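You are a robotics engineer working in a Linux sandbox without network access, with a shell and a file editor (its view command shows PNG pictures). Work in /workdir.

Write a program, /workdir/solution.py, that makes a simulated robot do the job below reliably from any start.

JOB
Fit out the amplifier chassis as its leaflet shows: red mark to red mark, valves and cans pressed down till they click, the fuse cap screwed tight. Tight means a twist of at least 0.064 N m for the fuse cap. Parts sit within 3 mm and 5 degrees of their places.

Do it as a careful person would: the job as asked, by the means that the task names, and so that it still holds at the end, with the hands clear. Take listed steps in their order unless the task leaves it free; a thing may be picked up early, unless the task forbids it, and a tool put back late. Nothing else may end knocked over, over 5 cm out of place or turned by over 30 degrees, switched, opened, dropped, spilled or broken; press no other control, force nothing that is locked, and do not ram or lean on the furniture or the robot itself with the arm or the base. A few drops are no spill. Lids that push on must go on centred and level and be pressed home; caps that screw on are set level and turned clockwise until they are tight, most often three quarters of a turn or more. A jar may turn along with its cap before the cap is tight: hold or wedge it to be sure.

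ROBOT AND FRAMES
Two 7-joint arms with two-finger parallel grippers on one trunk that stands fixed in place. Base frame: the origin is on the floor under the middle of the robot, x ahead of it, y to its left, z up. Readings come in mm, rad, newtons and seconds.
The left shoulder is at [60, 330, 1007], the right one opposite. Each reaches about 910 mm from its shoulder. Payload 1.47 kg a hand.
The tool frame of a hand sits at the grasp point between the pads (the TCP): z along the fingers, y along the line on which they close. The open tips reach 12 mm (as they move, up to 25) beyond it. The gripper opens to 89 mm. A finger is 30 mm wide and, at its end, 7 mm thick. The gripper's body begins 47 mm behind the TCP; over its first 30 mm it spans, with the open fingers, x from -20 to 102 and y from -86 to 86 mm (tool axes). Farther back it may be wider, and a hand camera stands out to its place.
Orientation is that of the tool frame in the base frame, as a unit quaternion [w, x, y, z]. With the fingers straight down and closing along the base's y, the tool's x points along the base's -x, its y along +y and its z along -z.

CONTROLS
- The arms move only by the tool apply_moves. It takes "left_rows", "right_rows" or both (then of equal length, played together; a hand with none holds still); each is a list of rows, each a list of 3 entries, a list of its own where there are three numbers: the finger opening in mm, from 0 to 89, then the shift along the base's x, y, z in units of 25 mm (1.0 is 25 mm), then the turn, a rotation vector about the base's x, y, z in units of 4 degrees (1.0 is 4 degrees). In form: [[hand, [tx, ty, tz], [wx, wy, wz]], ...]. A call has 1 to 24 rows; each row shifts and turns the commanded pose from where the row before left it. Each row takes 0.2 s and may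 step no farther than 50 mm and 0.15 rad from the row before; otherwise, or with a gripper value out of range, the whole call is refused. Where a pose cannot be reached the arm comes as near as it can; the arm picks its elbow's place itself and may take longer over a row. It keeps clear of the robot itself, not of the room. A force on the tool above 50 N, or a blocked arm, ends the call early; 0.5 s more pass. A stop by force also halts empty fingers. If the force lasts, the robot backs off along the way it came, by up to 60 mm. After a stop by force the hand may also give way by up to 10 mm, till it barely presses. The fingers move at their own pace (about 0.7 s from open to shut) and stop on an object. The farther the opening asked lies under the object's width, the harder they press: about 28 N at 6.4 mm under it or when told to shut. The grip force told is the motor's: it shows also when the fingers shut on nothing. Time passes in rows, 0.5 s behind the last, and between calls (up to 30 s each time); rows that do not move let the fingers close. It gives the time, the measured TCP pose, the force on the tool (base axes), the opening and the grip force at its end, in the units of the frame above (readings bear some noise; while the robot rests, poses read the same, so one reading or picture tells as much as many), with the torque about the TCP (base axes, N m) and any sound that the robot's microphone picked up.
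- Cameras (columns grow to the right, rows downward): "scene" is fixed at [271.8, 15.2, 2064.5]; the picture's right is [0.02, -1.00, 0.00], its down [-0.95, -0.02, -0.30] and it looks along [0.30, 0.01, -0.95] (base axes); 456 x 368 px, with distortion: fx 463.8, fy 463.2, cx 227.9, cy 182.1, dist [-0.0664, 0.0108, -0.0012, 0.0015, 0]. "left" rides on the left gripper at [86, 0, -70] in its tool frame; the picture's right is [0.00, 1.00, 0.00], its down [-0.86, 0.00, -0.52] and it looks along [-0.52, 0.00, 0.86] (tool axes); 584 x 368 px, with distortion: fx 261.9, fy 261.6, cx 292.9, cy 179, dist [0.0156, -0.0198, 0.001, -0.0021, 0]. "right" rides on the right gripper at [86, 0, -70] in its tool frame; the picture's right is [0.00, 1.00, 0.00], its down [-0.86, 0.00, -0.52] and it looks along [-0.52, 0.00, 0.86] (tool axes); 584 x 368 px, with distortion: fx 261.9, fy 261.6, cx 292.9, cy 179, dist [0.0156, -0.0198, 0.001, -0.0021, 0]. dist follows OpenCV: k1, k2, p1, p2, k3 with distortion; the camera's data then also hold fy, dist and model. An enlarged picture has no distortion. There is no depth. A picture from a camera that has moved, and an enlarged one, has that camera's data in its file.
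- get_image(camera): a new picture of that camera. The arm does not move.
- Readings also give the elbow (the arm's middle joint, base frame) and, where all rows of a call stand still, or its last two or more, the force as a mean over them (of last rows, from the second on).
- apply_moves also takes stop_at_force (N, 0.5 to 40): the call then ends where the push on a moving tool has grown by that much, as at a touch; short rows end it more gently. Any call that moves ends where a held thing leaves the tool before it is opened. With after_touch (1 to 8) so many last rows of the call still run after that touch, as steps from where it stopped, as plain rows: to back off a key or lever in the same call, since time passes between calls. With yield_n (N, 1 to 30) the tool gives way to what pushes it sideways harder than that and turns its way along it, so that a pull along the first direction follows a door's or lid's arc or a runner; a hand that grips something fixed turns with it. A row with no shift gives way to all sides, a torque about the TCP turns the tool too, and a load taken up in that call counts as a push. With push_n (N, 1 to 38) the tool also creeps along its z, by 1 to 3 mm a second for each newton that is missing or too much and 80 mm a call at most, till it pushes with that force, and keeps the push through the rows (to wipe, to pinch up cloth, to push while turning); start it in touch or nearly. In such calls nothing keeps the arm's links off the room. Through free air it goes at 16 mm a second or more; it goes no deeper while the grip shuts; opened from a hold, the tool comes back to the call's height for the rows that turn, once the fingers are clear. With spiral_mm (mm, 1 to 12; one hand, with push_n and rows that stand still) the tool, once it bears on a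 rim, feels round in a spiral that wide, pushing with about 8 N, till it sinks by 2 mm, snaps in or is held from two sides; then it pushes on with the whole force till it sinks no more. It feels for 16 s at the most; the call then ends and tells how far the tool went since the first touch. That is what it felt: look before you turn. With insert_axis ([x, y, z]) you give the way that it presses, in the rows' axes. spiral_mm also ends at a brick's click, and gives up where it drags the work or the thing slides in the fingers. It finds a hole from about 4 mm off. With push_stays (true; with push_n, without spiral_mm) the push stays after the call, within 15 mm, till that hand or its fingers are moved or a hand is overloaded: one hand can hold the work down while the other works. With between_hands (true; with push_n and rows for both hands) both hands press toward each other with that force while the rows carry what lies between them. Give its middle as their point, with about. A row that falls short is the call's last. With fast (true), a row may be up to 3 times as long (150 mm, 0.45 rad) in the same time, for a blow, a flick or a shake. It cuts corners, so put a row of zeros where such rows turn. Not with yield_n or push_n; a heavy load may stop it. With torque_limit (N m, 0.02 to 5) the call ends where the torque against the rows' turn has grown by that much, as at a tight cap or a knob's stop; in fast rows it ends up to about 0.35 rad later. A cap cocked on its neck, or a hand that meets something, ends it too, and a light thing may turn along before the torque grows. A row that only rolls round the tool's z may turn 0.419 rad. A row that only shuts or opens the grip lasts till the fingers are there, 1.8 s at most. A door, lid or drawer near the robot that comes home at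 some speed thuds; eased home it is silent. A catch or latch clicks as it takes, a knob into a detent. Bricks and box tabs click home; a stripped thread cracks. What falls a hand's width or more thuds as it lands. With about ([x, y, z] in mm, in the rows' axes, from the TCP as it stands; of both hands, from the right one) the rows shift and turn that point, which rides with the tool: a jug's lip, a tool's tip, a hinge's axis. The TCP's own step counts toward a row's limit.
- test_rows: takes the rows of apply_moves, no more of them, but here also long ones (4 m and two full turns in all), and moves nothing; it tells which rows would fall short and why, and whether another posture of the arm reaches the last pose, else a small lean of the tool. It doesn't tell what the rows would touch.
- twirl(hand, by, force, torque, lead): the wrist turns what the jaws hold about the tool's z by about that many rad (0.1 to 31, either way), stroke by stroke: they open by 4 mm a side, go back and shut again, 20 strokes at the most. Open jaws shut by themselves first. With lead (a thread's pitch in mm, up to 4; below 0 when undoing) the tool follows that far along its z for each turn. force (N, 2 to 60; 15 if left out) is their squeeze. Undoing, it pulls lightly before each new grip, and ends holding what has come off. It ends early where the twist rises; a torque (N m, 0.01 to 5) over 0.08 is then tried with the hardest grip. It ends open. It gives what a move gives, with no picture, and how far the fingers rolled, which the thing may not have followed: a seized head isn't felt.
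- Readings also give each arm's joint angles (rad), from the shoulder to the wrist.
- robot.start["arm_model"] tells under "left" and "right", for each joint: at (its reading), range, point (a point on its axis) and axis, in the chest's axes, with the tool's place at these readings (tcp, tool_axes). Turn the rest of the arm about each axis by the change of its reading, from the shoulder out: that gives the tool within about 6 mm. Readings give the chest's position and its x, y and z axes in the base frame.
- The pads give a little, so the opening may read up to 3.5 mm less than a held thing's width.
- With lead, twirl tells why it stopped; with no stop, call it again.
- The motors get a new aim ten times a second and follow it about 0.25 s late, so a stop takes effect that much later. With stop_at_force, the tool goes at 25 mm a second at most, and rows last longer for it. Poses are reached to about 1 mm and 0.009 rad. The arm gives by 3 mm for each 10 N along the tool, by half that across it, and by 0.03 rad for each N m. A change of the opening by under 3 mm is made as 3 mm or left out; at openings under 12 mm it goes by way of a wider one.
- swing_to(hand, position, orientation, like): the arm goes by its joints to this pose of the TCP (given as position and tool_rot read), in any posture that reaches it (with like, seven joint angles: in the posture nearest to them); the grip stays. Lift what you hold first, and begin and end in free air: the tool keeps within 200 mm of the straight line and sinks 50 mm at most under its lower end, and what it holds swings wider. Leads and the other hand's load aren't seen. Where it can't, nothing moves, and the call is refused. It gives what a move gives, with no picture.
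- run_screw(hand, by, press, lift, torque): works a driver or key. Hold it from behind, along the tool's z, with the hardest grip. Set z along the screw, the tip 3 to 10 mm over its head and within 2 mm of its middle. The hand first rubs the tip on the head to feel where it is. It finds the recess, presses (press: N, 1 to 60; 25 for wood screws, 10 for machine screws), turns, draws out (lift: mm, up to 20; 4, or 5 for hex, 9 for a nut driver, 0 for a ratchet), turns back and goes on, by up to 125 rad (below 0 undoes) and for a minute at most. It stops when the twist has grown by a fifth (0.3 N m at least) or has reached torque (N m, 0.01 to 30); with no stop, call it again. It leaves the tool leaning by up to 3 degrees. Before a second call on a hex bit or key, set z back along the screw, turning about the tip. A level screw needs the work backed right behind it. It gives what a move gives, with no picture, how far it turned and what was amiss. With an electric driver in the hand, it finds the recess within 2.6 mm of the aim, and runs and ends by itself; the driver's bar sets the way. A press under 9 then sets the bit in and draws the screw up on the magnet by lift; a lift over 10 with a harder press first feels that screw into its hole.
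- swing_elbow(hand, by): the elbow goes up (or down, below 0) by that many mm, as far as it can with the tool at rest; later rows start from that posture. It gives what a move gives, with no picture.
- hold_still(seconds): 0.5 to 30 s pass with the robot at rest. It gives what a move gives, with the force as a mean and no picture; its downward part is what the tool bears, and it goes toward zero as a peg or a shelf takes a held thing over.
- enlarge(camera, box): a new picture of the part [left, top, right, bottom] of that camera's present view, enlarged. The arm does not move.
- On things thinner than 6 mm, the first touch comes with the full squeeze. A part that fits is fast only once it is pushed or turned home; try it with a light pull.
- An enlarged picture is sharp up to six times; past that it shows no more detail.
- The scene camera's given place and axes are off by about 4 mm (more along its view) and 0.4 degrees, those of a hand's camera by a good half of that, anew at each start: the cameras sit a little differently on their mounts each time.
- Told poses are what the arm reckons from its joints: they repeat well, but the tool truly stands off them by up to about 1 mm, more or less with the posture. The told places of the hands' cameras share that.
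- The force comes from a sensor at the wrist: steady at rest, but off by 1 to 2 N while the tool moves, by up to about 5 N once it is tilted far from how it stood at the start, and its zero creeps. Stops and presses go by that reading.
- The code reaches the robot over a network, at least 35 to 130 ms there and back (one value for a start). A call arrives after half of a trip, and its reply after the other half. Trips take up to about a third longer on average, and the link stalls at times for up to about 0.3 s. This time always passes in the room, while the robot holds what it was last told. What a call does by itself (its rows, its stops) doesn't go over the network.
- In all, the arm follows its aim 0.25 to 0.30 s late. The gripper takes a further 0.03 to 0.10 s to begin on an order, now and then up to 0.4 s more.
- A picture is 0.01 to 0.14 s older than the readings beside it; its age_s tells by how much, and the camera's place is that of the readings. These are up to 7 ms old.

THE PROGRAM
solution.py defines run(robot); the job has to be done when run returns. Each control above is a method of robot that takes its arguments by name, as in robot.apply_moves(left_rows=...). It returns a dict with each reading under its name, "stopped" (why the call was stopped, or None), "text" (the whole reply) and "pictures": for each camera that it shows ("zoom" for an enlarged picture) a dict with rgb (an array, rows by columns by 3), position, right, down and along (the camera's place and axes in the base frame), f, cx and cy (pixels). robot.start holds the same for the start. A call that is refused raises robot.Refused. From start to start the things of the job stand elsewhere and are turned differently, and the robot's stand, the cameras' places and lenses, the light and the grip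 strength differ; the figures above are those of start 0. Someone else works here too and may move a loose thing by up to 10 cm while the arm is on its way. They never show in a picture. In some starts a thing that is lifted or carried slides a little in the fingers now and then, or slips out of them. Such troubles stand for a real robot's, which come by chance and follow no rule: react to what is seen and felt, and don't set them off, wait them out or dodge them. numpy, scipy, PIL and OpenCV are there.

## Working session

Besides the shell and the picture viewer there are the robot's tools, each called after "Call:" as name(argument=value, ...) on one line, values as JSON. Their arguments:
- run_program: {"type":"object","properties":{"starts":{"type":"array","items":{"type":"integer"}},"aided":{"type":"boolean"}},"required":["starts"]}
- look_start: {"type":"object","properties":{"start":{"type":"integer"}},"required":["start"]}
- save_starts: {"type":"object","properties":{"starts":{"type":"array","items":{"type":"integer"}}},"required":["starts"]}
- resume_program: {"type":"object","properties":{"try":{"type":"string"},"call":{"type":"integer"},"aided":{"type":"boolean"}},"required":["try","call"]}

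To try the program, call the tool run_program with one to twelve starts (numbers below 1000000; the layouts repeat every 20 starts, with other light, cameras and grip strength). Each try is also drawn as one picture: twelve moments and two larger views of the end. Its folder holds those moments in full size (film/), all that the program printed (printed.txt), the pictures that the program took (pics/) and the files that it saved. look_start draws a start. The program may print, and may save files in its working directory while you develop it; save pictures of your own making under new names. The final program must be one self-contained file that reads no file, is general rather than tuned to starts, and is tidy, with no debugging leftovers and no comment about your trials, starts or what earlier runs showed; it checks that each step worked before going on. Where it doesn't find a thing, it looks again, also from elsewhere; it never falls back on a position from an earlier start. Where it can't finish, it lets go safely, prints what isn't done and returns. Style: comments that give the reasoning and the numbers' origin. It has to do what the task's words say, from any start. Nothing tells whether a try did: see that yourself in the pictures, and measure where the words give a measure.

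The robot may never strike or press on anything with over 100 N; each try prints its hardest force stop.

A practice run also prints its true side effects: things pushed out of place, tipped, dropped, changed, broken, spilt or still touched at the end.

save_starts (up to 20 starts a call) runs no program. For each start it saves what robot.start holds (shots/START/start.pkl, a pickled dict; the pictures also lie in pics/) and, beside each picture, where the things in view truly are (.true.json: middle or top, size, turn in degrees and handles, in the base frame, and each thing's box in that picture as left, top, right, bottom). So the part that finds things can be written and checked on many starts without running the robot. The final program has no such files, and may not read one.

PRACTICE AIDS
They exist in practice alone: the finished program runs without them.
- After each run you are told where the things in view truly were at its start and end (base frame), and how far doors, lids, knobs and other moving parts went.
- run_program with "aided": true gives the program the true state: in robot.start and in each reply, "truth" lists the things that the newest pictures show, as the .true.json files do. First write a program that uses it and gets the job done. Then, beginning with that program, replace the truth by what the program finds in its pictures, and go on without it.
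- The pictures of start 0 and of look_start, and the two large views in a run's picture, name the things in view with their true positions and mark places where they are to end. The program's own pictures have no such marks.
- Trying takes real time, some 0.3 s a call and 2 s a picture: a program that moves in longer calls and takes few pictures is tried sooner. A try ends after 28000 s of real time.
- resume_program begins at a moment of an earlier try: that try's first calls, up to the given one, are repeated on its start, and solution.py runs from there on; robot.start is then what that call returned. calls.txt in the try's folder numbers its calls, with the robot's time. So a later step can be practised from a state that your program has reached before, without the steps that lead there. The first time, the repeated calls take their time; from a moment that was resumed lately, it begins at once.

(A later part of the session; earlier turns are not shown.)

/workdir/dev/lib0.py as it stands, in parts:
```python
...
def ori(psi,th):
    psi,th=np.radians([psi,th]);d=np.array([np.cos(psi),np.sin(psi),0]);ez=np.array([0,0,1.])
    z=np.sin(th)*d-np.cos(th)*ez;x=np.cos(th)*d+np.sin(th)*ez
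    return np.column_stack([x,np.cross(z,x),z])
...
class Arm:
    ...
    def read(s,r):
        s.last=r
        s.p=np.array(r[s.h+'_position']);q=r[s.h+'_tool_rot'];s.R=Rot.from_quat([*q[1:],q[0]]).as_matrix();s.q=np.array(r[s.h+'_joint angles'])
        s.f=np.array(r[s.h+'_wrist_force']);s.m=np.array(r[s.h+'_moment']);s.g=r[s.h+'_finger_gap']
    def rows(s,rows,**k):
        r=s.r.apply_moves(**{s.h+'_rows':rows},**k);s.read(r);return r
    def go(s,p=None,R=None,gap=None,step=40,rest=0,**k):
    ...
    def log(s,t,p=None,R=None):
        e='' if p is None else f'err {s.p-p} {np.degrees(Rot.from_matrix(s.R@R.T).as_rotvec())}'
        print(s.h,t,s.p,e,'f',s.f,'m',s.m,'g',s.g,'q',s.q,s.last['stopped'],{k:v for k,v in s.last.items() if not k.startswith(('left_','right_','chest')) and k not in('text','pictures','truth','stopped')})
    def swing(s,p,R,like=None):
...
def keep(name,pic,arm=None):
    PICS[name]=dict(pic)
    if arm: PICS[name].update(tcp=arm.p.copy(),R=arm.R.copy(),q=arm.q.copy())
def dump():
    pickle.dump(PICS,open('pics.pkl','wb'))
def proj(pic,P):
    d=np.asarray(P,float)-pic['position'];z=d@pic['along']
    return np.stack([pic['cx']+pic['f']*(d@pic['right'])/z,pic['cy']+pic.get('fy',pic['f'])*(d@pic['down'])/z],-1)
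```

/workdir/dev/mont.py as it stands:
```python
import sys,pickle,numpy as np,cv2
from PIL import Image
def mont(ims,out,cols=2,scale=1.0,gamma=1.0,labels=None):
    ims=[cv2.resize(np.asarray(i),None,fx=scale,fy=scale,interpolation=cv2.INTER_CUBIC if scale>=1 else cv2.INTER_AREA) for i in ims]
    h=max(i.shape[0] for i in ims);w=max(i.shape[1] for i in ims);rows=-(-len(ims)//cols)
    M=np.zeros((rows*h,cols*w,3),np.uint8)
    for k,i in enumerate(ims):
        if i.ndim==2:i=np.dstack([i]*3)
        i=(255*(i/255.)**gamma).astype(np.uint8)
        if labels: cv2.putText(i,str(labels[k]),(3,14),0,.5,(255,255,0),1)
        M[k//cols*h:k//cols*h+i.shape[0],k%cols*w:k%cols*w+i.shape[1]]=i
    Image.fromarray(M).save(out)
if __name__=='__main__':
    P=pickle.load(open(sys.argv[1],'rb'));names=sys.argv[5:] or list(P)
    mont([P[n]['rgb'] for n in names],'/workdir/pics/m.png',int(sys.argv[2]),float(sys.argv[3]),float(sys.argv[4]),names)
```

View /workdir/pics/m.png

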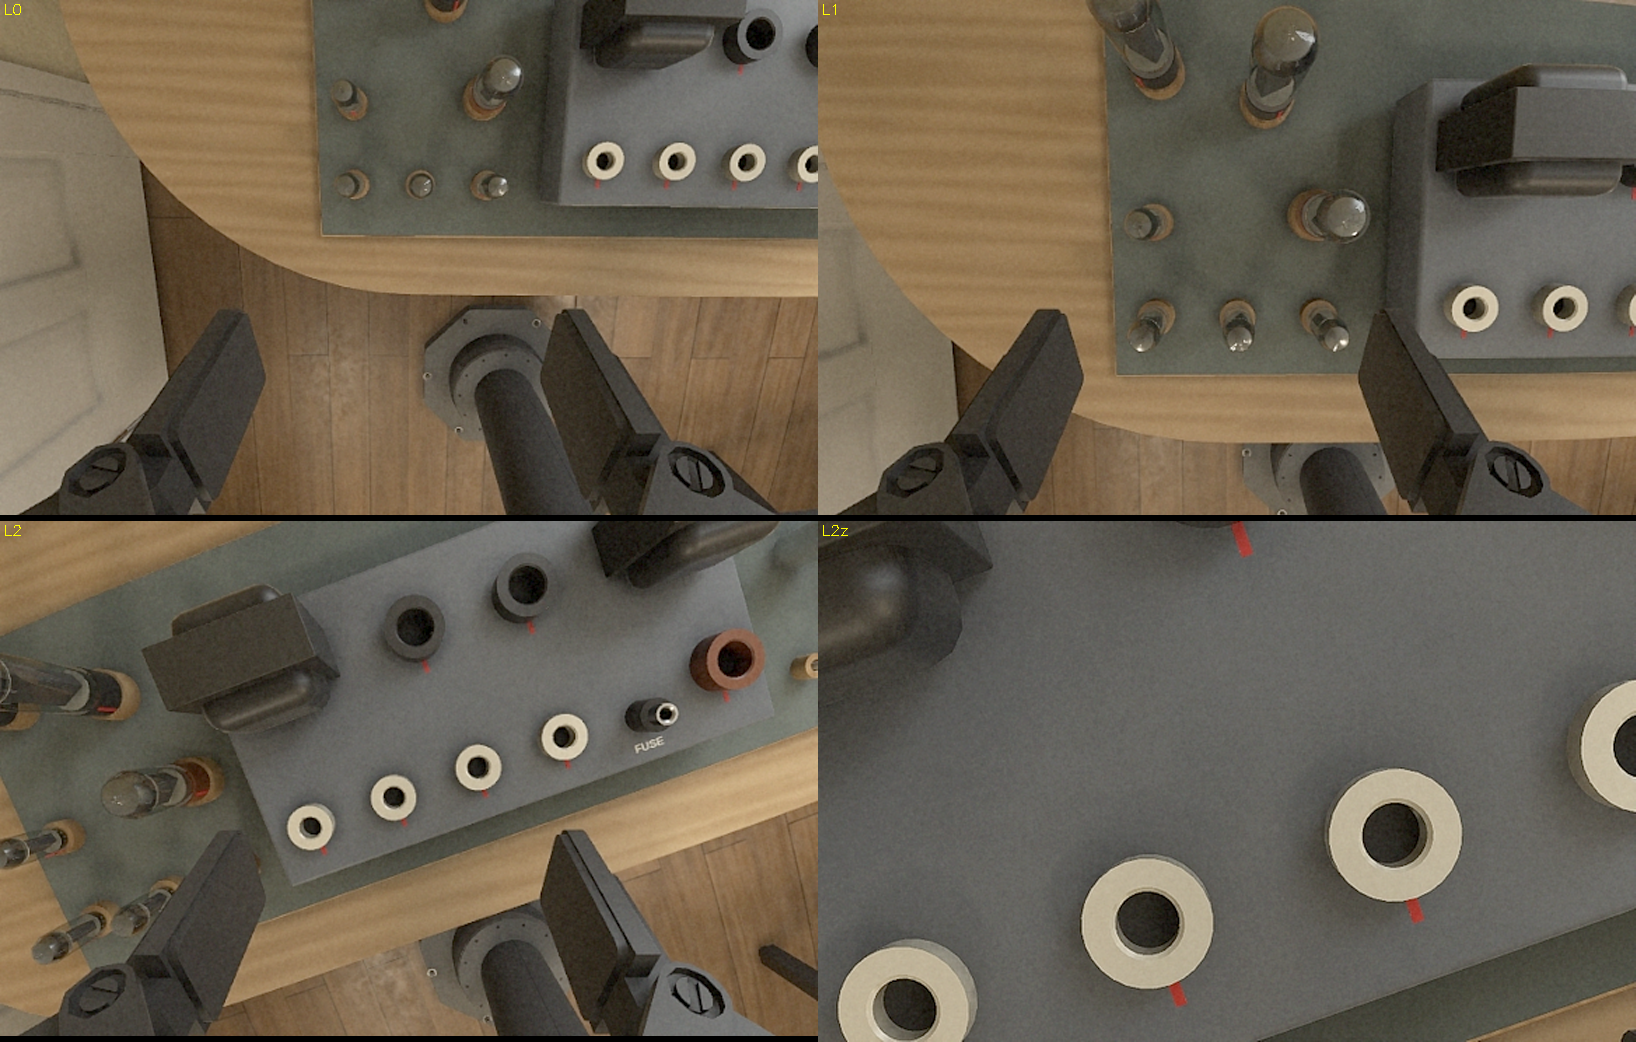

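```bash
cd /workdir/dev; cat >> lib0.py <<'E'
def zoom_at(robot,cam,pic,P,mm,name=None,arm=None):
    uv=proj(pic,P);z=(np.asarray(P,float)-pic['position'])@pic['along'];H,W=pic['rgb'].shape[:2]
    h=mm*pic['f']/z/2;w=h*W/H
    u=np.clip(uv[0],w,W-w);v=np.clip(uv[1],h,H-h)
    zp=robot.enlarge(camera=cam,box=[float(u-w),float(v-h),float(u+w),float(v+h)])['pictures']['zoom']
    if name: keep(name,zp,arm)
    return zp
def campic(a):
    return dict(position=a.p+a.R@[86,0,-70],right=a.R@[0,1,0],down=a.R@[-.857,0,-.516],along=a.R@[-.516,0,.857],f=261.9,cx=292.9,cy=179,rgb=np.zeros((368,584)))
def zoom(a,P,mm,name): return zoom_at(a.r,a.h,campic(a),P,mm,name,a)
def snap(a,name): keep(name,a.r.get_image(camera=a.h)['pictures'][a.h],a)
E
cat > e2.py <<'E'
def run(robot):
    L=Arm(robot,'left');Rt=Arm(robot,'right')
    L.go([520,420,950],ori(170,0))
    L.go([540,300,860],ori(165,-10))
    for i in range(2):
        L.read(robot.hold_still(seconds=1));L.log('hold')
    for i in range(2):
        L.rows([[89,[0,0,0],[0,0,0]]]);L.log('zero')
    for i in range(3):
        L.rows([[89,[.01,0,0],[0,0,0]]]);L.log('+.25')
    snap(L,'Ln')
    zoom(L,[608,321,775],80,'Ln_s1');zoom(L,[608,261,775],80,'Ln_s2');zoom(L,[683,206,790],110,'Ln_r');zoom(L,[763,241,800],130,'Ln_p')
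    L.go([540,330,950])
    L.go(None,ori(90,0));L.go([520,360,1000],ori(0,10))
    Rt.go([450,-480,1000],ori(200,0))
    Rt.go([540,-290,850],ori(200,-10))
    snap(Rt,'Rn')
    zoom(Rt,[608,-254,762],50,'Rn_f');zoom(Rt,[608,-324,762],50,'Rn_c');zoom(Rt,[693,-269,775],80,'Rn_can')
    Rt.go([540,-250,880],ori(215,-10))
    Rt.go([550,-150,880],ori(215,-10))
    snap(Rt,'Rn2')
    zoom(Rt,[625,-97,805],55,'Rn_h');zoom(Rt,[630,-150,800],55,'Rn_r');zoom(Rt,[625,-44,800],50,'Rn_s');zoom(Rt,[723,-48,800],60,'Rn_p')
    Rt.go([540,-250,950],ori(290,0))
    Rt.go([540,-290,950],ori(0,10))
    Rt.go([610,-280,880],ori(0,25))
    snap(Rt,'Rf')
    zoom(Rt,[608,-254,770],50,'Rf_f');zoom(Rt,[608,-324,765],50,'Rf_c');zoom(Rt,[693,-269,795],60,'Rf_can')
    Rt.go([585,-100,880],ori(20,25))
    snap(Rt,'Rf2')
    zoom(Rt,[625,-97,815],45,'Rf_h');zoom(Rt,[630,-150,805],55,'Rf_r');zoom(Rt,[625,-44,800],45,'Rf_s');zoom(Rt,[723,-48,805],60,'Rf_p')
    dump()
E
sed -i "s/{k:v for k,v in s.last.items() if not k.startswith(('left_','right_','chest'))/{k:v for k,v in s.last.items() if 'joints allow' not in k and not k.startswith(('left_','right_','chest'))/" lib0.py
cat lib0.py e2.py > ../solution.py
```

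```text
(no output)
```

Call:
run_program(starts=[0])

```text
start 0: the program ran to its end; ended at 36 s after 43 calls; force stops 0; side effects: none; picture: runs/005_start0/film.png
truly, at the start (base frame, mm): fuse middle [608.0, -254.0, 764.0], turned -90.0 degrees; small valve middle [608.0, 321.0, 779.0], turned -90.0 degrees; small valve middle [608.0, 261.0, 779.0], turned -50.0 degrees; small valve middle [608.0, 201.0, 779.0], turned -125.0 degrees; small valve middle [678.0, 321.0, 779.0], turned -75.0 degrees; screening can middle [773.0, -239.0, 774.0], turned -90.0 degrees; screening can middle [773.0, -304.0, 774.0], turned -90.0 degrees; screening can middle [693.0, -269.0, 774.0], turned -90.0 degrees; screening can middle [693.0, -334.0, 774.0], turned -90.0 degrees; power valve middle [783.0, 316.0, 803.0], turned -120.0 degrees; power valve middle [763.0, 241.0, 803.0], turned -65.0 degrees; rectifier valve middle [683.0, 206.0, 792.0], turned -45.0 degrees; fuse cap middle [608.0, -324.0, 761.0], turned -90.0 degrees
truly, at the end (base frame, mm): fuse middle [608.0, -254.0, 764.0], turned -90.0 degrees; small valve middle [608.0, 321.0, 779.0], turned -90.0 degrees; small valve middle [608.0, 261.0, 779.0], turned -50.0 degrees; small valve middle [608.0, 201.0, 779.0], turned -125.0 degrees; small valve middle [678.0, 321.0, 779.0], turned -75.0 degrees; screening can middle [773.0, -239.0, 774.0], turned -90.0 degrees; screening can middle [773.0, -304.0, 774.0], turned -90.0 degrees; screening can middle [693.0, -269.0, 774.0], turned -90.0 degrees; screening can middle [693.0, -334.0, 774.0], turned -90.0 degrees; power valve middle [783.0, 316.0, 803.0], turned -120.0 degrees; power valve middle [763.0, 241.0, 803.0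], turned -65.0 degrees; rectifier valve middle [683.0, 206.0, 792.0], turned -45.0 degrees; fuse cap middle [608.0, -324.0, 761.0], turned -90.0 degrees; amplifier chassis middle [678.0, -14.0, 803.0], turned -90.0 degrees; amplifier board middle [698.0, -14.0, 751.0], turned -90.0 degrees; amplifier leaflet middle [1017.0, -74.0, 873.0], turned -95.0 degrees
  0.57  2.89] None {'clock': 8.7}
left +.25 [540.1 300.2 860.1]  f [0.9 0.1 0.4] m [-0.02  0.13  0.  ] g 88.8 q [-0.05  0.09  0.1   2.32  0.05  0.57  2.89] None {'clock': 9.5}
left +.25 [540.1 300.2 860.2]  f [0.7 0.1 0.3] m [-0.02  0.11 -0.01] g 88.8 q [-0.05  0.09  0.1   2.32  0.05  0.57  2.89] None {'clock': 10.4}
left +.25 [540.1 300.3 860.1]  f [0.6 0.2 0.3] m [-0.02  0.09  0.  ] g 88.8 q [-0.05  0.09  0.1   2.32  0.05  0.57  2.89] None {'clock': 11.3}
left go [540.1 329.7 950.7] err [ 0.1 -0.3  0.7] [0. 0. 0.] f [0.6 0.2 0.4] m [-0.01  0.11 -0.01] g 88.8 q [-0.08 -0.06  0.07  2.2   0.07  0.83  2.82] None {'clock': 13.1}
left go [540.5 329.6 949.9] err [ 0.4 -0.1 -0.8] [-0.16  0.   -0.32] f [-0.2 -0.1  0. ] m [ 0.01 -0.03  0.  ] g 88.8 q [-0.07  0.05  0.07  2.03  0.    1.06  1.57] None {'clock': 15.8}
left go [ 520.   359.9 1001. ] err [ 0.  -0.1  1. ] [ 0.23 -0.1   0.02] f [ 0.7 -0.3  0.5] m [0.03 0.1  0.02] g 88.8 q [-0.04 -0.18 -0.03  2.18  0.01  0.96 -0.07] None {'clock': 18.9}
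right go [ 449.7 -479.1  999.9] err [-0.3  0.9 -0.1] [-0.06  0.34 -0.19] f [-0.1  0.3 -0.1] m [-0.06 -0.02 -0.01] g 88.8 q [-0.31 -0.19 -0.05  2.15 -0.01  1.19  2.44] None {'clock': 20.7}
right go [ 540.6 -290.1  849.8] err [ 0.6 -0.1 -0.2] [-0.08 -0.39  0.23] f [ 0.   0.3 -0.3] m [-0.02 -0.01 -0.01] g 88.8 q [-0.1   0.12  0.17  2.33  0.05  0.53  2.81] None {'clock': 22.8}
right go [ 539.4 -250.3  880.3] err [-0.6 -0.3  0.3] [-0.12 -0.01 -0.21] f [-0.6  0.2 -0.2] m [-0.04 -0.1  -0.02] g 88.8 q [-0.08  0.07  0.22  2.27  0.1   0.64  2.6 ] None {'clock': 24.3}
right go [ 550.3 -149.9  880.6] err [0.3 0.1 0.6] [-0.14 -0.03  0.04] f [-0.1 -0.1  0.2] m [ 0.01 -0.01  0.02] g 88.8 q [ 0.07  0.18  0.28  2.15 -0.01  0.66  2.87] None {'clock': 25.6}
right go [ 540.3 -250.7  949.5] err [ 0.3 -0.7 -0.5] [-0.06  0.32 -0.05] f [-0.6 -0.4 -0.4] m [ 0.04 -0.09 -0.01] g 88.8 q [-0.11  0.08  0.28  2.   -0.02  1.07  1.4 ] None {'clock': 28.9}
right go [ 540.3 -290.2  950.5] err [ 0.3 -0.2  0.5] [-0.04  0.02  0.46] f [-0.5  0.3  0. ] m [-0.03 -0.08 -0.01] g 88.8 q [-0.14 -0.06  0.23  2.21 -0.    0.82  0.08] None {'clock': 31.4}
right go [ 610.  -280.   880.6] err [0.  0.  0.6] [ 0.19  0.15 -0.31] f [-0.6  0.7 -0.2] m [-0.1  -0.11 -0.06] g 88.8 q [-0.11  0.17  0.19  2.27 -0.24  0.27  0.29] None {'clock': 32.6}
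right go [ 585.2 -100.2  879.3] err [ 0.2 -0.2 -0.7] [-0.19 -0.48 -0.13] f [-0.2  0.3 -0.4] m [-0.03 -0.06 -0.03] g 88.8 q [ 0.1   0.24  0.3   2.2  -0.33  0.28  0.33] None {'clock': 34.9}
```

```bash
cd /workdir; head -8 runs/005_start0/printed.txt; python3 dev/mont.py runs/005_start0/pics.pkl 3 1.05 0.7 Ln Ln_s1 Ln_s2 Ln_r Ln_p Rn Rn_f Rn_c Rn_can; cp pics/m.png pics/m1.png;  python3 dev/mont.py runs/005_start0/pics.pkl 3 1.05 0.7 Rn_h Rn_r Rn_s Rn_p Rf_f Rf_c Rf_can Rf_h Rf_r Rf_s Rf_p Rf2
```

```text
left go [519.9 420.3 949.6] err [-0.1  0.3 -0.4] [ 0.23 -0.02  0.13] f [-0.3  0.1  0. ] m [-0.01 -0.03  0.  ] g 88.8 q [-0.18  0.01 -0.01  2.08 -0.    1.05  2.78] None {'clock': 2.2}
left go [540.  300.5 859.9] err [ 0.   0.5 -0.1] [-0.05  0.29  0.23] f [0.7 0.3 0.2] m [-0.05  0.09 -0.01] g 88.8 q [-0.05  0.09  0.1   2.32  0.05  0.57  2.89] None {'clock': 3.6}
left hold [540.1 300.2 860.2]  f [0.6 0.1 0.2] m [-0.02  0.08  0.  ] g 88.8 q [-0.05  0.09  0.1   2.32  0.05  0.57  2.89] None {'clock': 5.3}
left hold [540.1 300.2 860.2]  f [0.7 0.3 0.2] m [-0.05  0.1  -0.01] g 88.8 q [-0.05  0.09  0.1   2.32  0.05  0.57  2.89] None {'clock': 6.9}
left zero [540.1 300.3 860.1]  f [0.5 0.2 0. ] m [-0.04  0.07 -0.01] g 88.8 q [-0.05  0.09  0.1   2.32  0.05  0.57  2.89] None {'clock': 7.8}
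left zero [540.1 300.2 860.1]  f [0.5 0.1 0.3] m [-0.02  0.07  0.  ] g 88.8 q [-0.05  0.09  0.1   2.32  0.05  0.57  2.89] None {'clock': 8.7}
left +.25 [540.1 300.2 860.1]  f [0.9 0.1 0.4] m [-0.02  0.13  0.  ] g 88.8 q [-0.05  0.09  0.1   2.32  0.05  0.57  2.89] None {'clock': 9.5}
left +.25 [540.1 300.2 860.2]  f [0.7 0.1 0.3] m [-0.02  0.11 -0.01] g 88.8 q [-0.05  0.09  0.1   2.32  0.05  0.57  2.89] None {'clock': 10.4}
```

View /workdir/pics/m1.png

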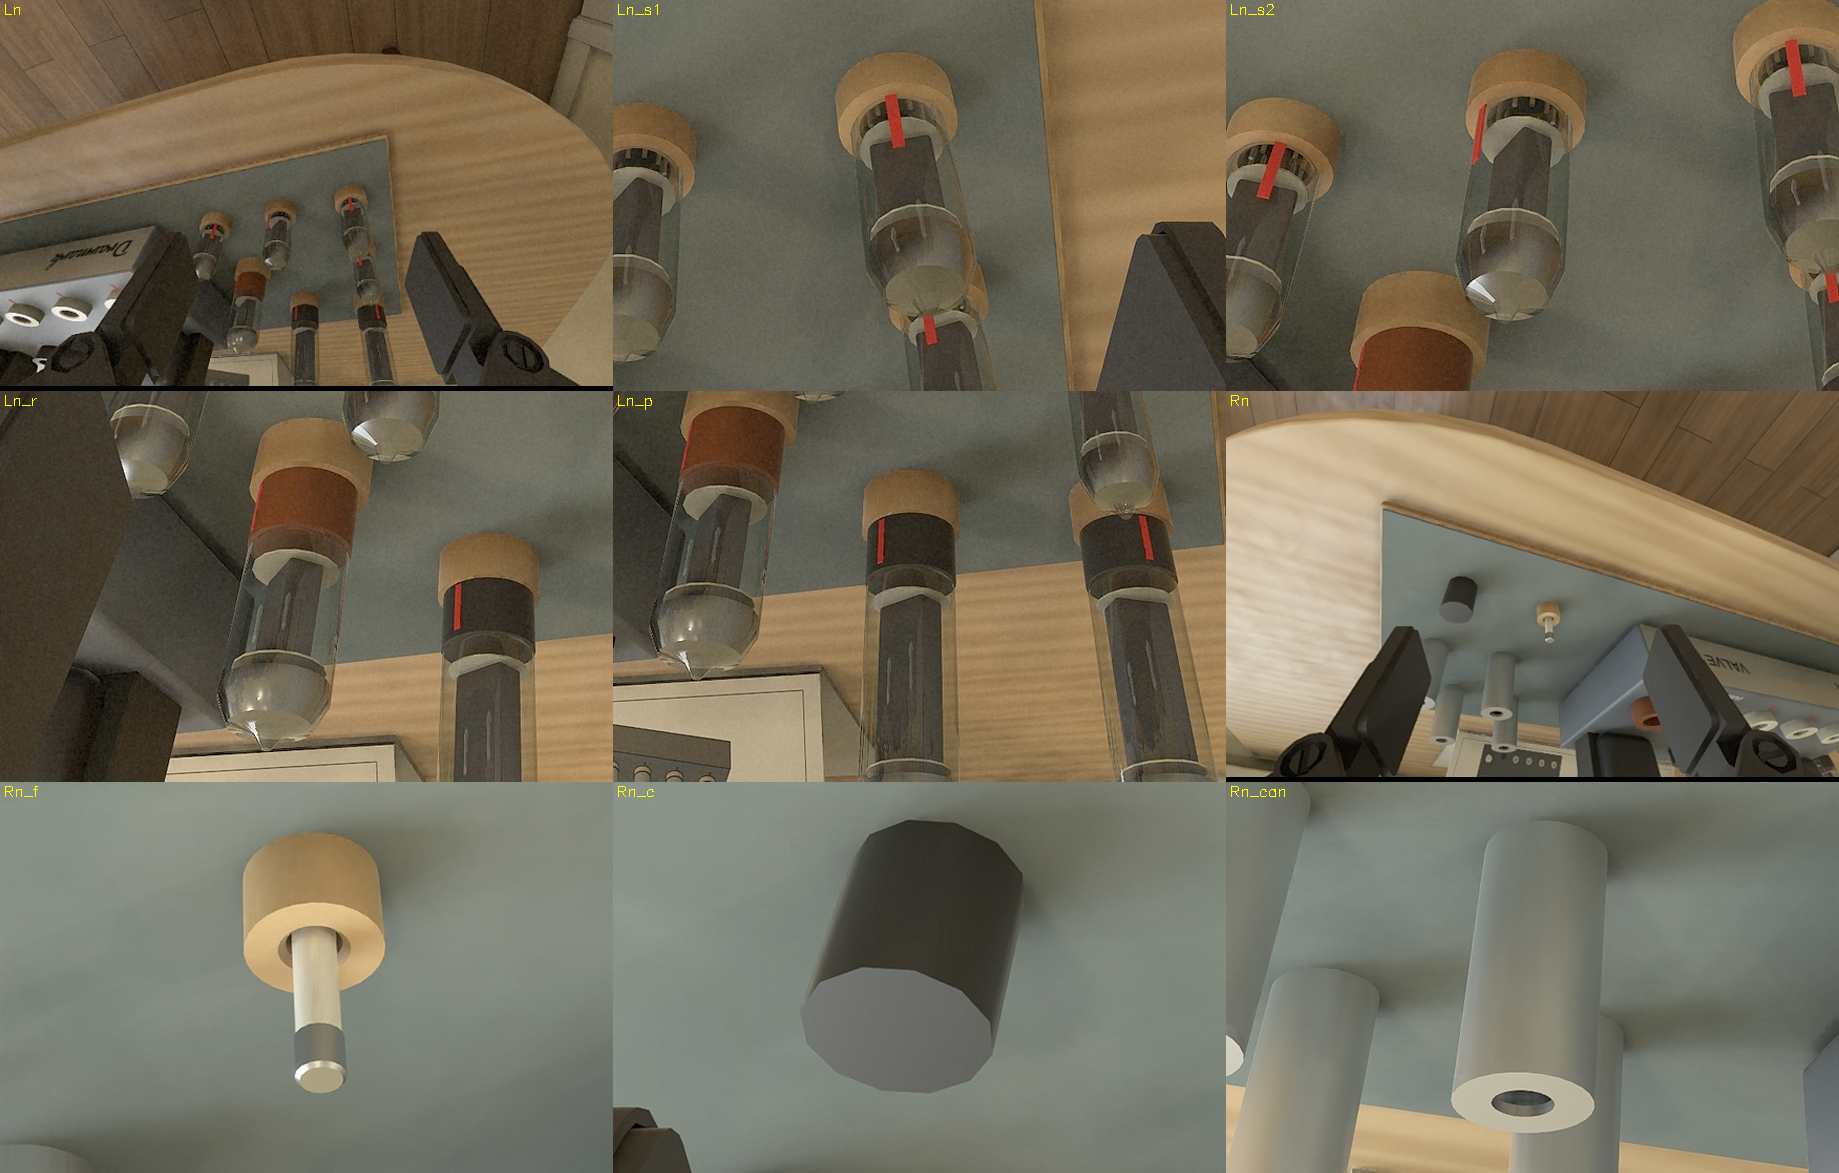

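View /workdir/pics/m.png

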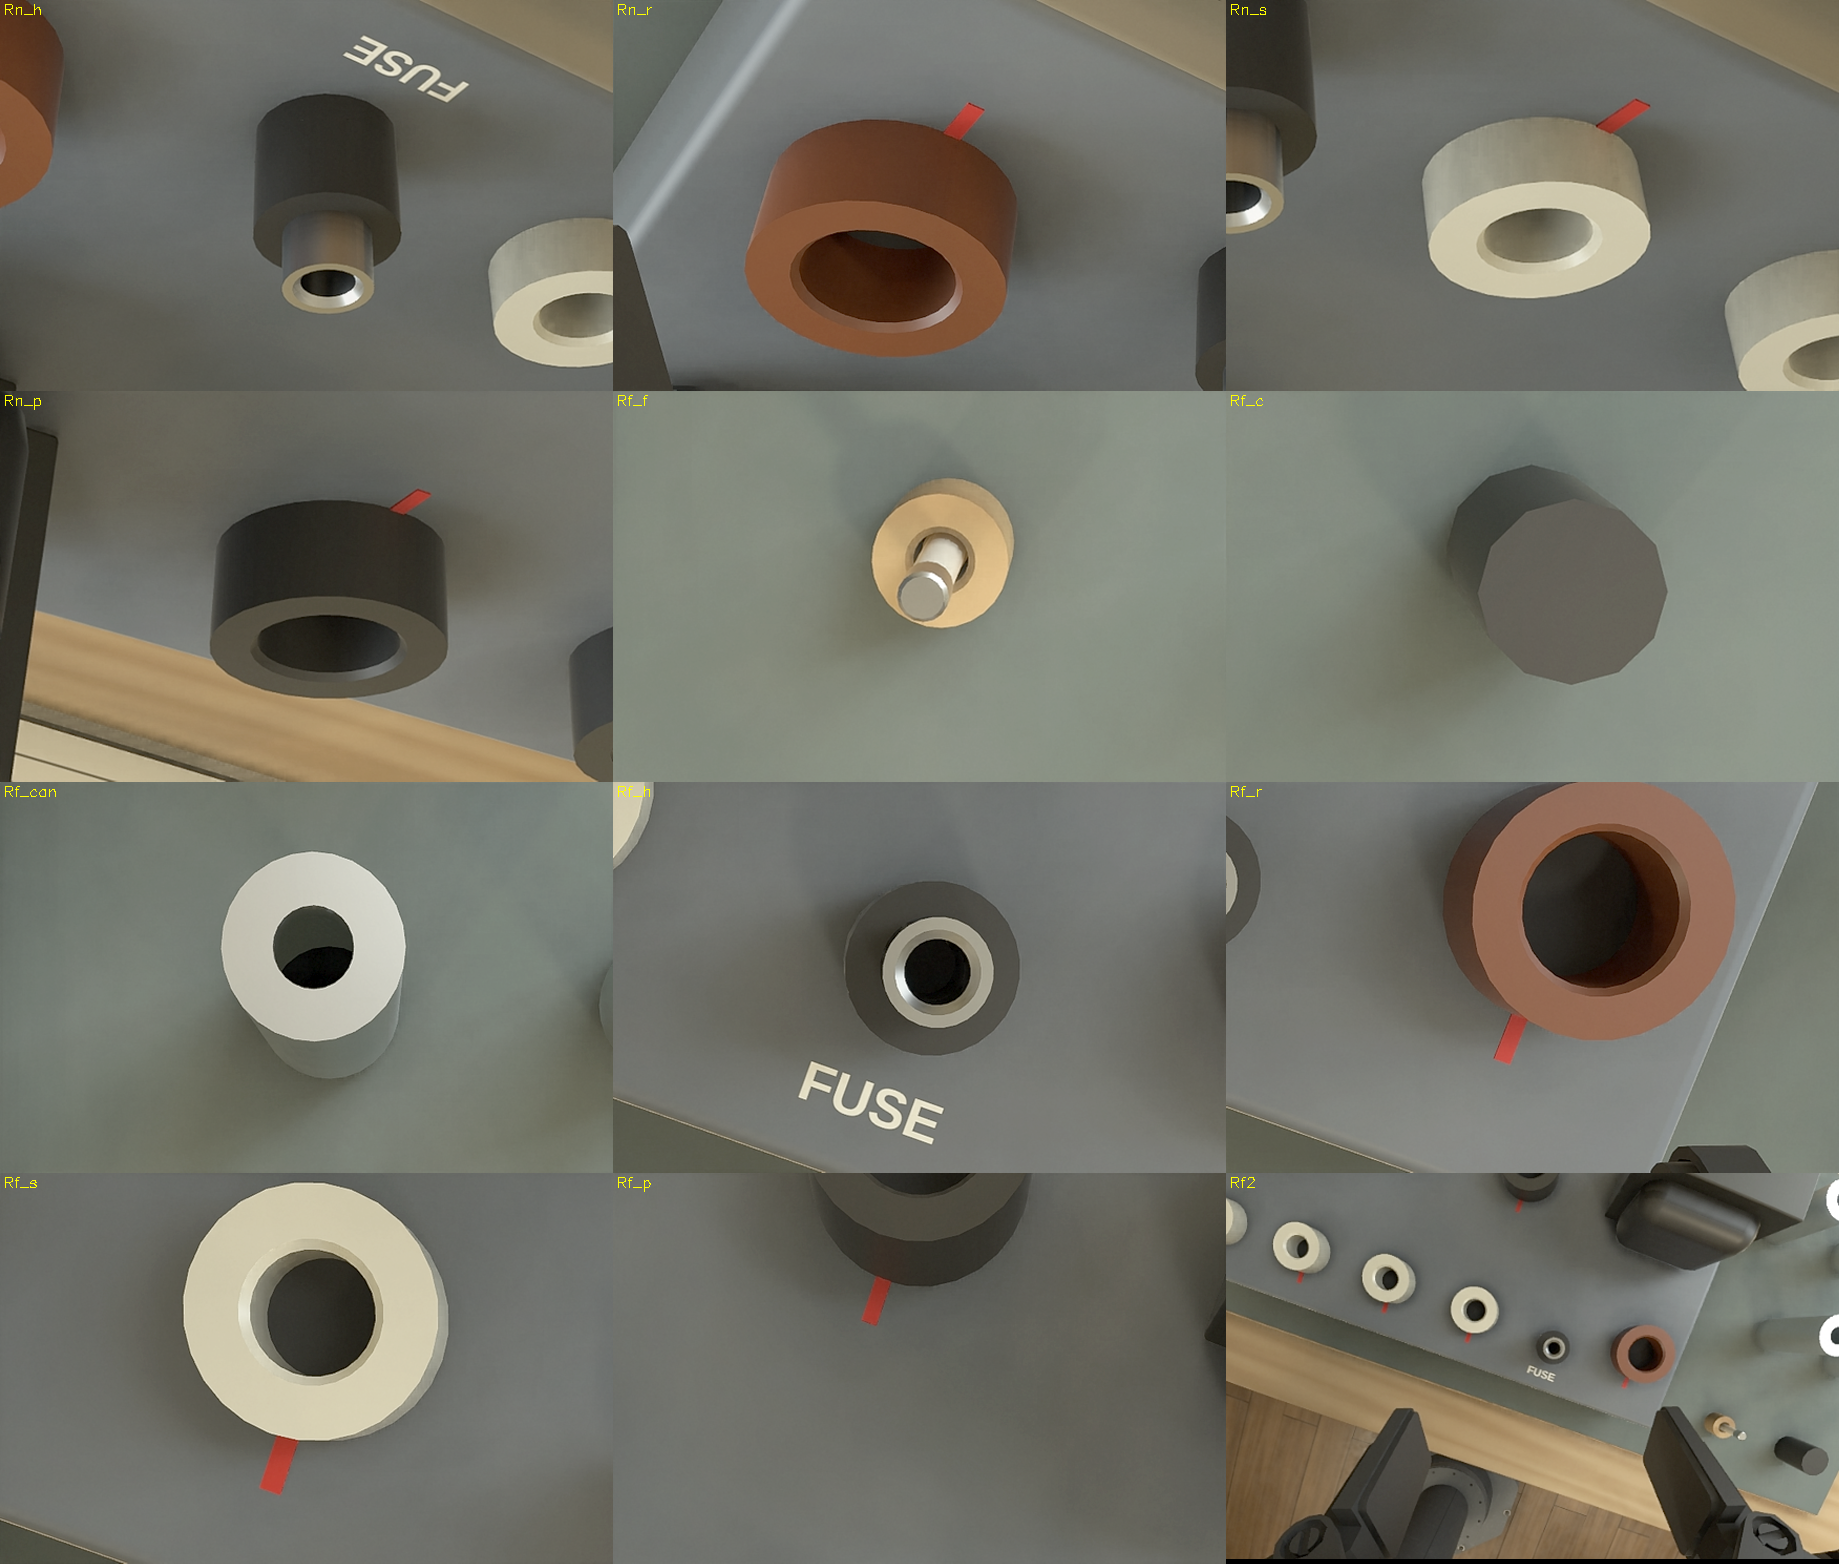

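```bash
cd /workdir/dev; cat > e3.py <<'E'
def run(robot):
    L=Arm(robot,'left');Rt=Arm(robot,'right')
    L.go([520,420,950],ori(170,0))
    L.go([540,330,950],ori(90,0));L.go([520,360,1000],ori(0,10))
    Rt.go([450,-480,1000],ori(200,0))
    G={'s0':[625,121,800],'s1':[625,66,800],'s2':[625,11,800],'s3':[625,-44,800],'h':[625,-97,810],'r':[630,-150,803],'p0':[718,20,803],'p1':[718,-48,803],
       'f':[608,-254,765],'c':[608,-324,765],'k0':[693,-269,780],'k1':[693,-334,780],'k2':[773,-239,780],'k3':[773,-304,780],
       'v0':[608,321,775],'v1':[608,261,775],'v2':[608,201,775],'v3':[678,321,775],'vr':[683,206,785],'vp0':[783,316,795],'vp1':[763,241,795]}
    def shoot(a,tag,names):
        snap(a,tag)
        for n in names:
            uv=proj(campic(a),G[n])
            if 30<uv[0]<554 and 20<uv[1]<330: zoom(a,G[n],110 if n[:2] in('vp','vr') else 75,tag+'_'+n)
    ch=['s0','s1','s2','s3','h','r','p0','p1'];rt=['f','c','k0','k1','k2','k3'];lf=['v0','v1','v2','v3','vr','vp0','vp1']
    Rt.go([560,-290,880],ori(200,0));shoot(Rt,'Ra',rt)
    Rt.go([560,-100,900],ori(215,0));shoot(Rt,'Rb',ch)
    Rt.go([600,-60,920],ori(280,0));shoot(Rt,'Rc',ch)
    Rt.go([620,-290,900],ori(280,0));shoot(Rt,'Rd',rt)
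    Rt.go([660,-280,900],ori(0,20));shoot(Rt,'Re',rt)
    Rt.go([630,-40,920],ori(20,22));shoot(Rt,'Rf',ch)
    Rt.go([630,-40,920],ori(80,5));shoot(Rt,'Rg',ch)
    Rt.go([520,-360,1000],ori(0,10))
    L.go([630,0,920],ori(-20,22));shoot(L,'La',ch)
    L.go([620,20,920],ori(-80,5));shoot(L,'Lb',ch)
    L.go([600,20,920],ori(70,0));shoot(L,'Lc',ch)
    L.go([660,270,930],ori(0,22));shoot(L,'Ld',lf)
    L.go([660,290,920],ori(80,0));shoot(L,'Le',lf)
    L.go([600,290,900],ori(160,0));shoot(L,'Lf',lf)
    dump()
E
cat lib0.py e3.py > ../solution.py
```

```text
(no output)
```

Call:
run_program(starts=[0])

```text
start 0: the program ran to its end; ended at 64 s after 120 calls; force stops 0; side effects: none; picture: runs/006_start0/film.png
truly, at the start (base frame, mm): fuse middle [608.0, -254.0, 764.0], turned -90.0 degrees; small valve middle [608.0, 321.0, 779.0], turned -90.0 degrees; small valve middle [608.0, 261.0, 779.0], turned -50.0 degrees; small valve middle [608.0, 201.0, 779.0], turned -125.0 degrees; small valve middle [678.0, 321.0, 779.0], turned -75.0 degrees; screening can middle [773.0, -239.0, 774.0], turned -90.0 degrees; screening can middle [773.0, -304.0, 774.0], turned -90.0 degrees; screening can middle [693.0, -269.0, 774.0], turned -90.0 degrees; screening can middle [693.0, -334.0, 774.0], turned -90.0 degrees; power valve middle [783.0, 316.0, 803.0], turned -120.0 degrees; power valve middle [763.0, 241.0, 803.0], turned -65.0 degrees; rectifier valve middle [683.0, 206.0, 792.0], turned -45.0 degrees; fuse cap middle [608.0, -324.0, 761.0], turned -90.0 degrees
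truly, at the end (base frame, mm): fuse middle [608.0, -254.0, 764.0], turned -90.0 degrees; small valve middle [608.0, 321.0, 779.0], turned -90.0 degrees; small valve middle [608.0, 261.0, 779.0], turned -50.0 degrees; small valve middle [608.0, 201.0, 779.0], turned -125.0 degrees; small valve middle [678.0, 321.0, 779.0], turned -75.0 degrees; screening can middle [773.0, -239.0, 774.0], turned -90.0 degrees; screening can middle [773.0, -304.0, 774.0], turned -90.0 degrees; screening can middle [693.0, -269.0, 774.0], turned -90.0 degrees; screening can middle [693.0, -334.0, 774.0], turned -90.0 degrees; power valve middle [783.0, 316.0, 803.0], turned -120.0 degrees; power valve middle [763.0, 241.0, 803.0], turned -65.0 degrees; rectifier valve middle [683.0, 206.0, 792.0], turned -45.0 degrees; fuse cap middle [608.0, -324.0, 761.0], turned -90.0 degrees; amplifier chassis middle [678.0, -14.0, 803.0], turned -90.0 degrees; amplifier board middle [698.0, -14.0, 751.0], turned -90.0 degrees
.4 -0.3 -0.2] m [ 0.04 -0.05 -0.02] g 88.8 q [-0.08  0.21  0.17  2.05 -0.04  0.89  2.91] None {'clock': 12.6}
right go [ 560.  -100.   900.5] err [0.  0.  0.5] [-0.07  0.22  0.02] f [-0.4 -0.2 -0.1] m [ 0.03 -0.07  0.  ] g 88.8 q [ 0.17  0.34  0.29  1.81 -0.11  1.01  3.04] None {'clock': 15.3}
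right go [599.4 -60.4 920.4] err [-0.6 -0.4  0.4] [ 0.16  0.01 -0.02] f [0.  0.1 0.1] m [-0.02 -0.02  0.  ] g 88.8 q [ 0.1   0.53  0.47  1.51 -0.25  1.16  2.01] None {'clock': 18.9}
right go [ 620.  -289.8  899.9] err [ 0.   0.2 -0.1] [ 0.25 -0.06 -0.02] f [-0.4  0.2  0. ] m [-0.02 -0.06  0.  ] g 88.8 q [-0.27  0.39  0.39  1.76 -0.17  1.02  1.58] None {'clock': 22.6}
right go [ 659.6 -279.5  900. ] err [-0.4  0.5  0. ] [ 0.02 -0.39 -0.11] f [-0.8  0.3  0.1] m [-0.04 -0.11 -0.02] g 88.8 q [-0.46  0.35  0.58  1.98 -0.42  0.54  0.39] None {'clock': 26.3}
right go [630.6 -40.8 919.9] err [ 0.6 -0.8 -0.1] [-0.25  0.2  -0.23] f [-0.2 -0.1  0. ] m [ 0.   -0.05  0.  ] g 88.8 q [-0.12  0.47  0.68  1.8  -0.56  0.65  0.5 ] None {'clock': 29.2}
right go [629.6 -39.5 919.6] err [-0.4  0.5 -0.4] [ 0.25  0.42 -0.13] f [-0.5  0.2 -0.1] m [-0.03 -0.07 -0.01] g 88.8 q [-0.15  0.78  0.9   1.36 -0.54  1.22 -0.65] None {'clock': 32.7}
right go [ 519.2 -360.   999.3] err [-0.8  0.  -0.7] [-0.14  0.13  0.33] f [-0.6  0.5  0. ] m [-0.06 -0.1  -0.01] g 88.8 q [-0.93 -0.26  0.8   2.18  0.25  0.99 -0.26] None {'clock': 36.5}
left go [629.1   1.  920.7] err [-0.9  1.   0.7] [ 0.29  0.06 -0.12] f [1.3 0.3 0.5] m [-0.03  0.21 -0.04] g 88.8 q [ 0.34  0.44  0.23  1.73 -0.29  0.62  0.38] None {'clock': 40.0}
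left go [620.8  20.3 920. ] err [0.8 0.3 0. ] [-0.07  0.26 -0.11] f [0.3 0.3 0.2] m [-0.04  0.03  0.  ] g 88.8 q [ 0.14  0.64  0.49  1.37 -0.24  1.15 -0.78] None {'clock': 44.4}
left go [599.7  18.9 918.9] err [-0.3 -1.1 -1.1] [0.06 0.32 0.05] f [ 0.1  0.2 -0.5] m [-0.02  0.01  0.01] g 88.8 q [ 0.52  0.57  0.01  1.4  -0.    1.18  1.75] None {'clock': 49.8}
left go [660.3 269.7 930.5] err [ 0.3 -0.3  0.5] [-0.11  0.1  -0.02] f [1.4 0.2 0.4] m [-0.03  0.21  0.  ] g 88.8 q [ 0.03  0.25  0.08  1.98 -0.11  0.54  0.19] None {'clock': 54.2}
left go [659.9 290.7 919.5] err [-0.1  0.7 -0.5] [ 0.01  0.16 -0.14] f [-0.2  0.  -0.1] m [-0.01 -0.03  0.  ] g 88.8 q [ 0.15  0.48 -0.12  1.53  0.06  1.13  1.42] None {'clock': 58.9}
left go [599.5 289.9 900.6] err [-0.5 -0.1  0.6] [ 0.11 -0.02 -0.04] f [-0.1  0.   0.1] m [-0.01 -0.02  0.01] g 88.8 q [ 0.37  0.31 -0.33  1.85  0.12  0.99  2.79] None {'clock': 62.6}
```

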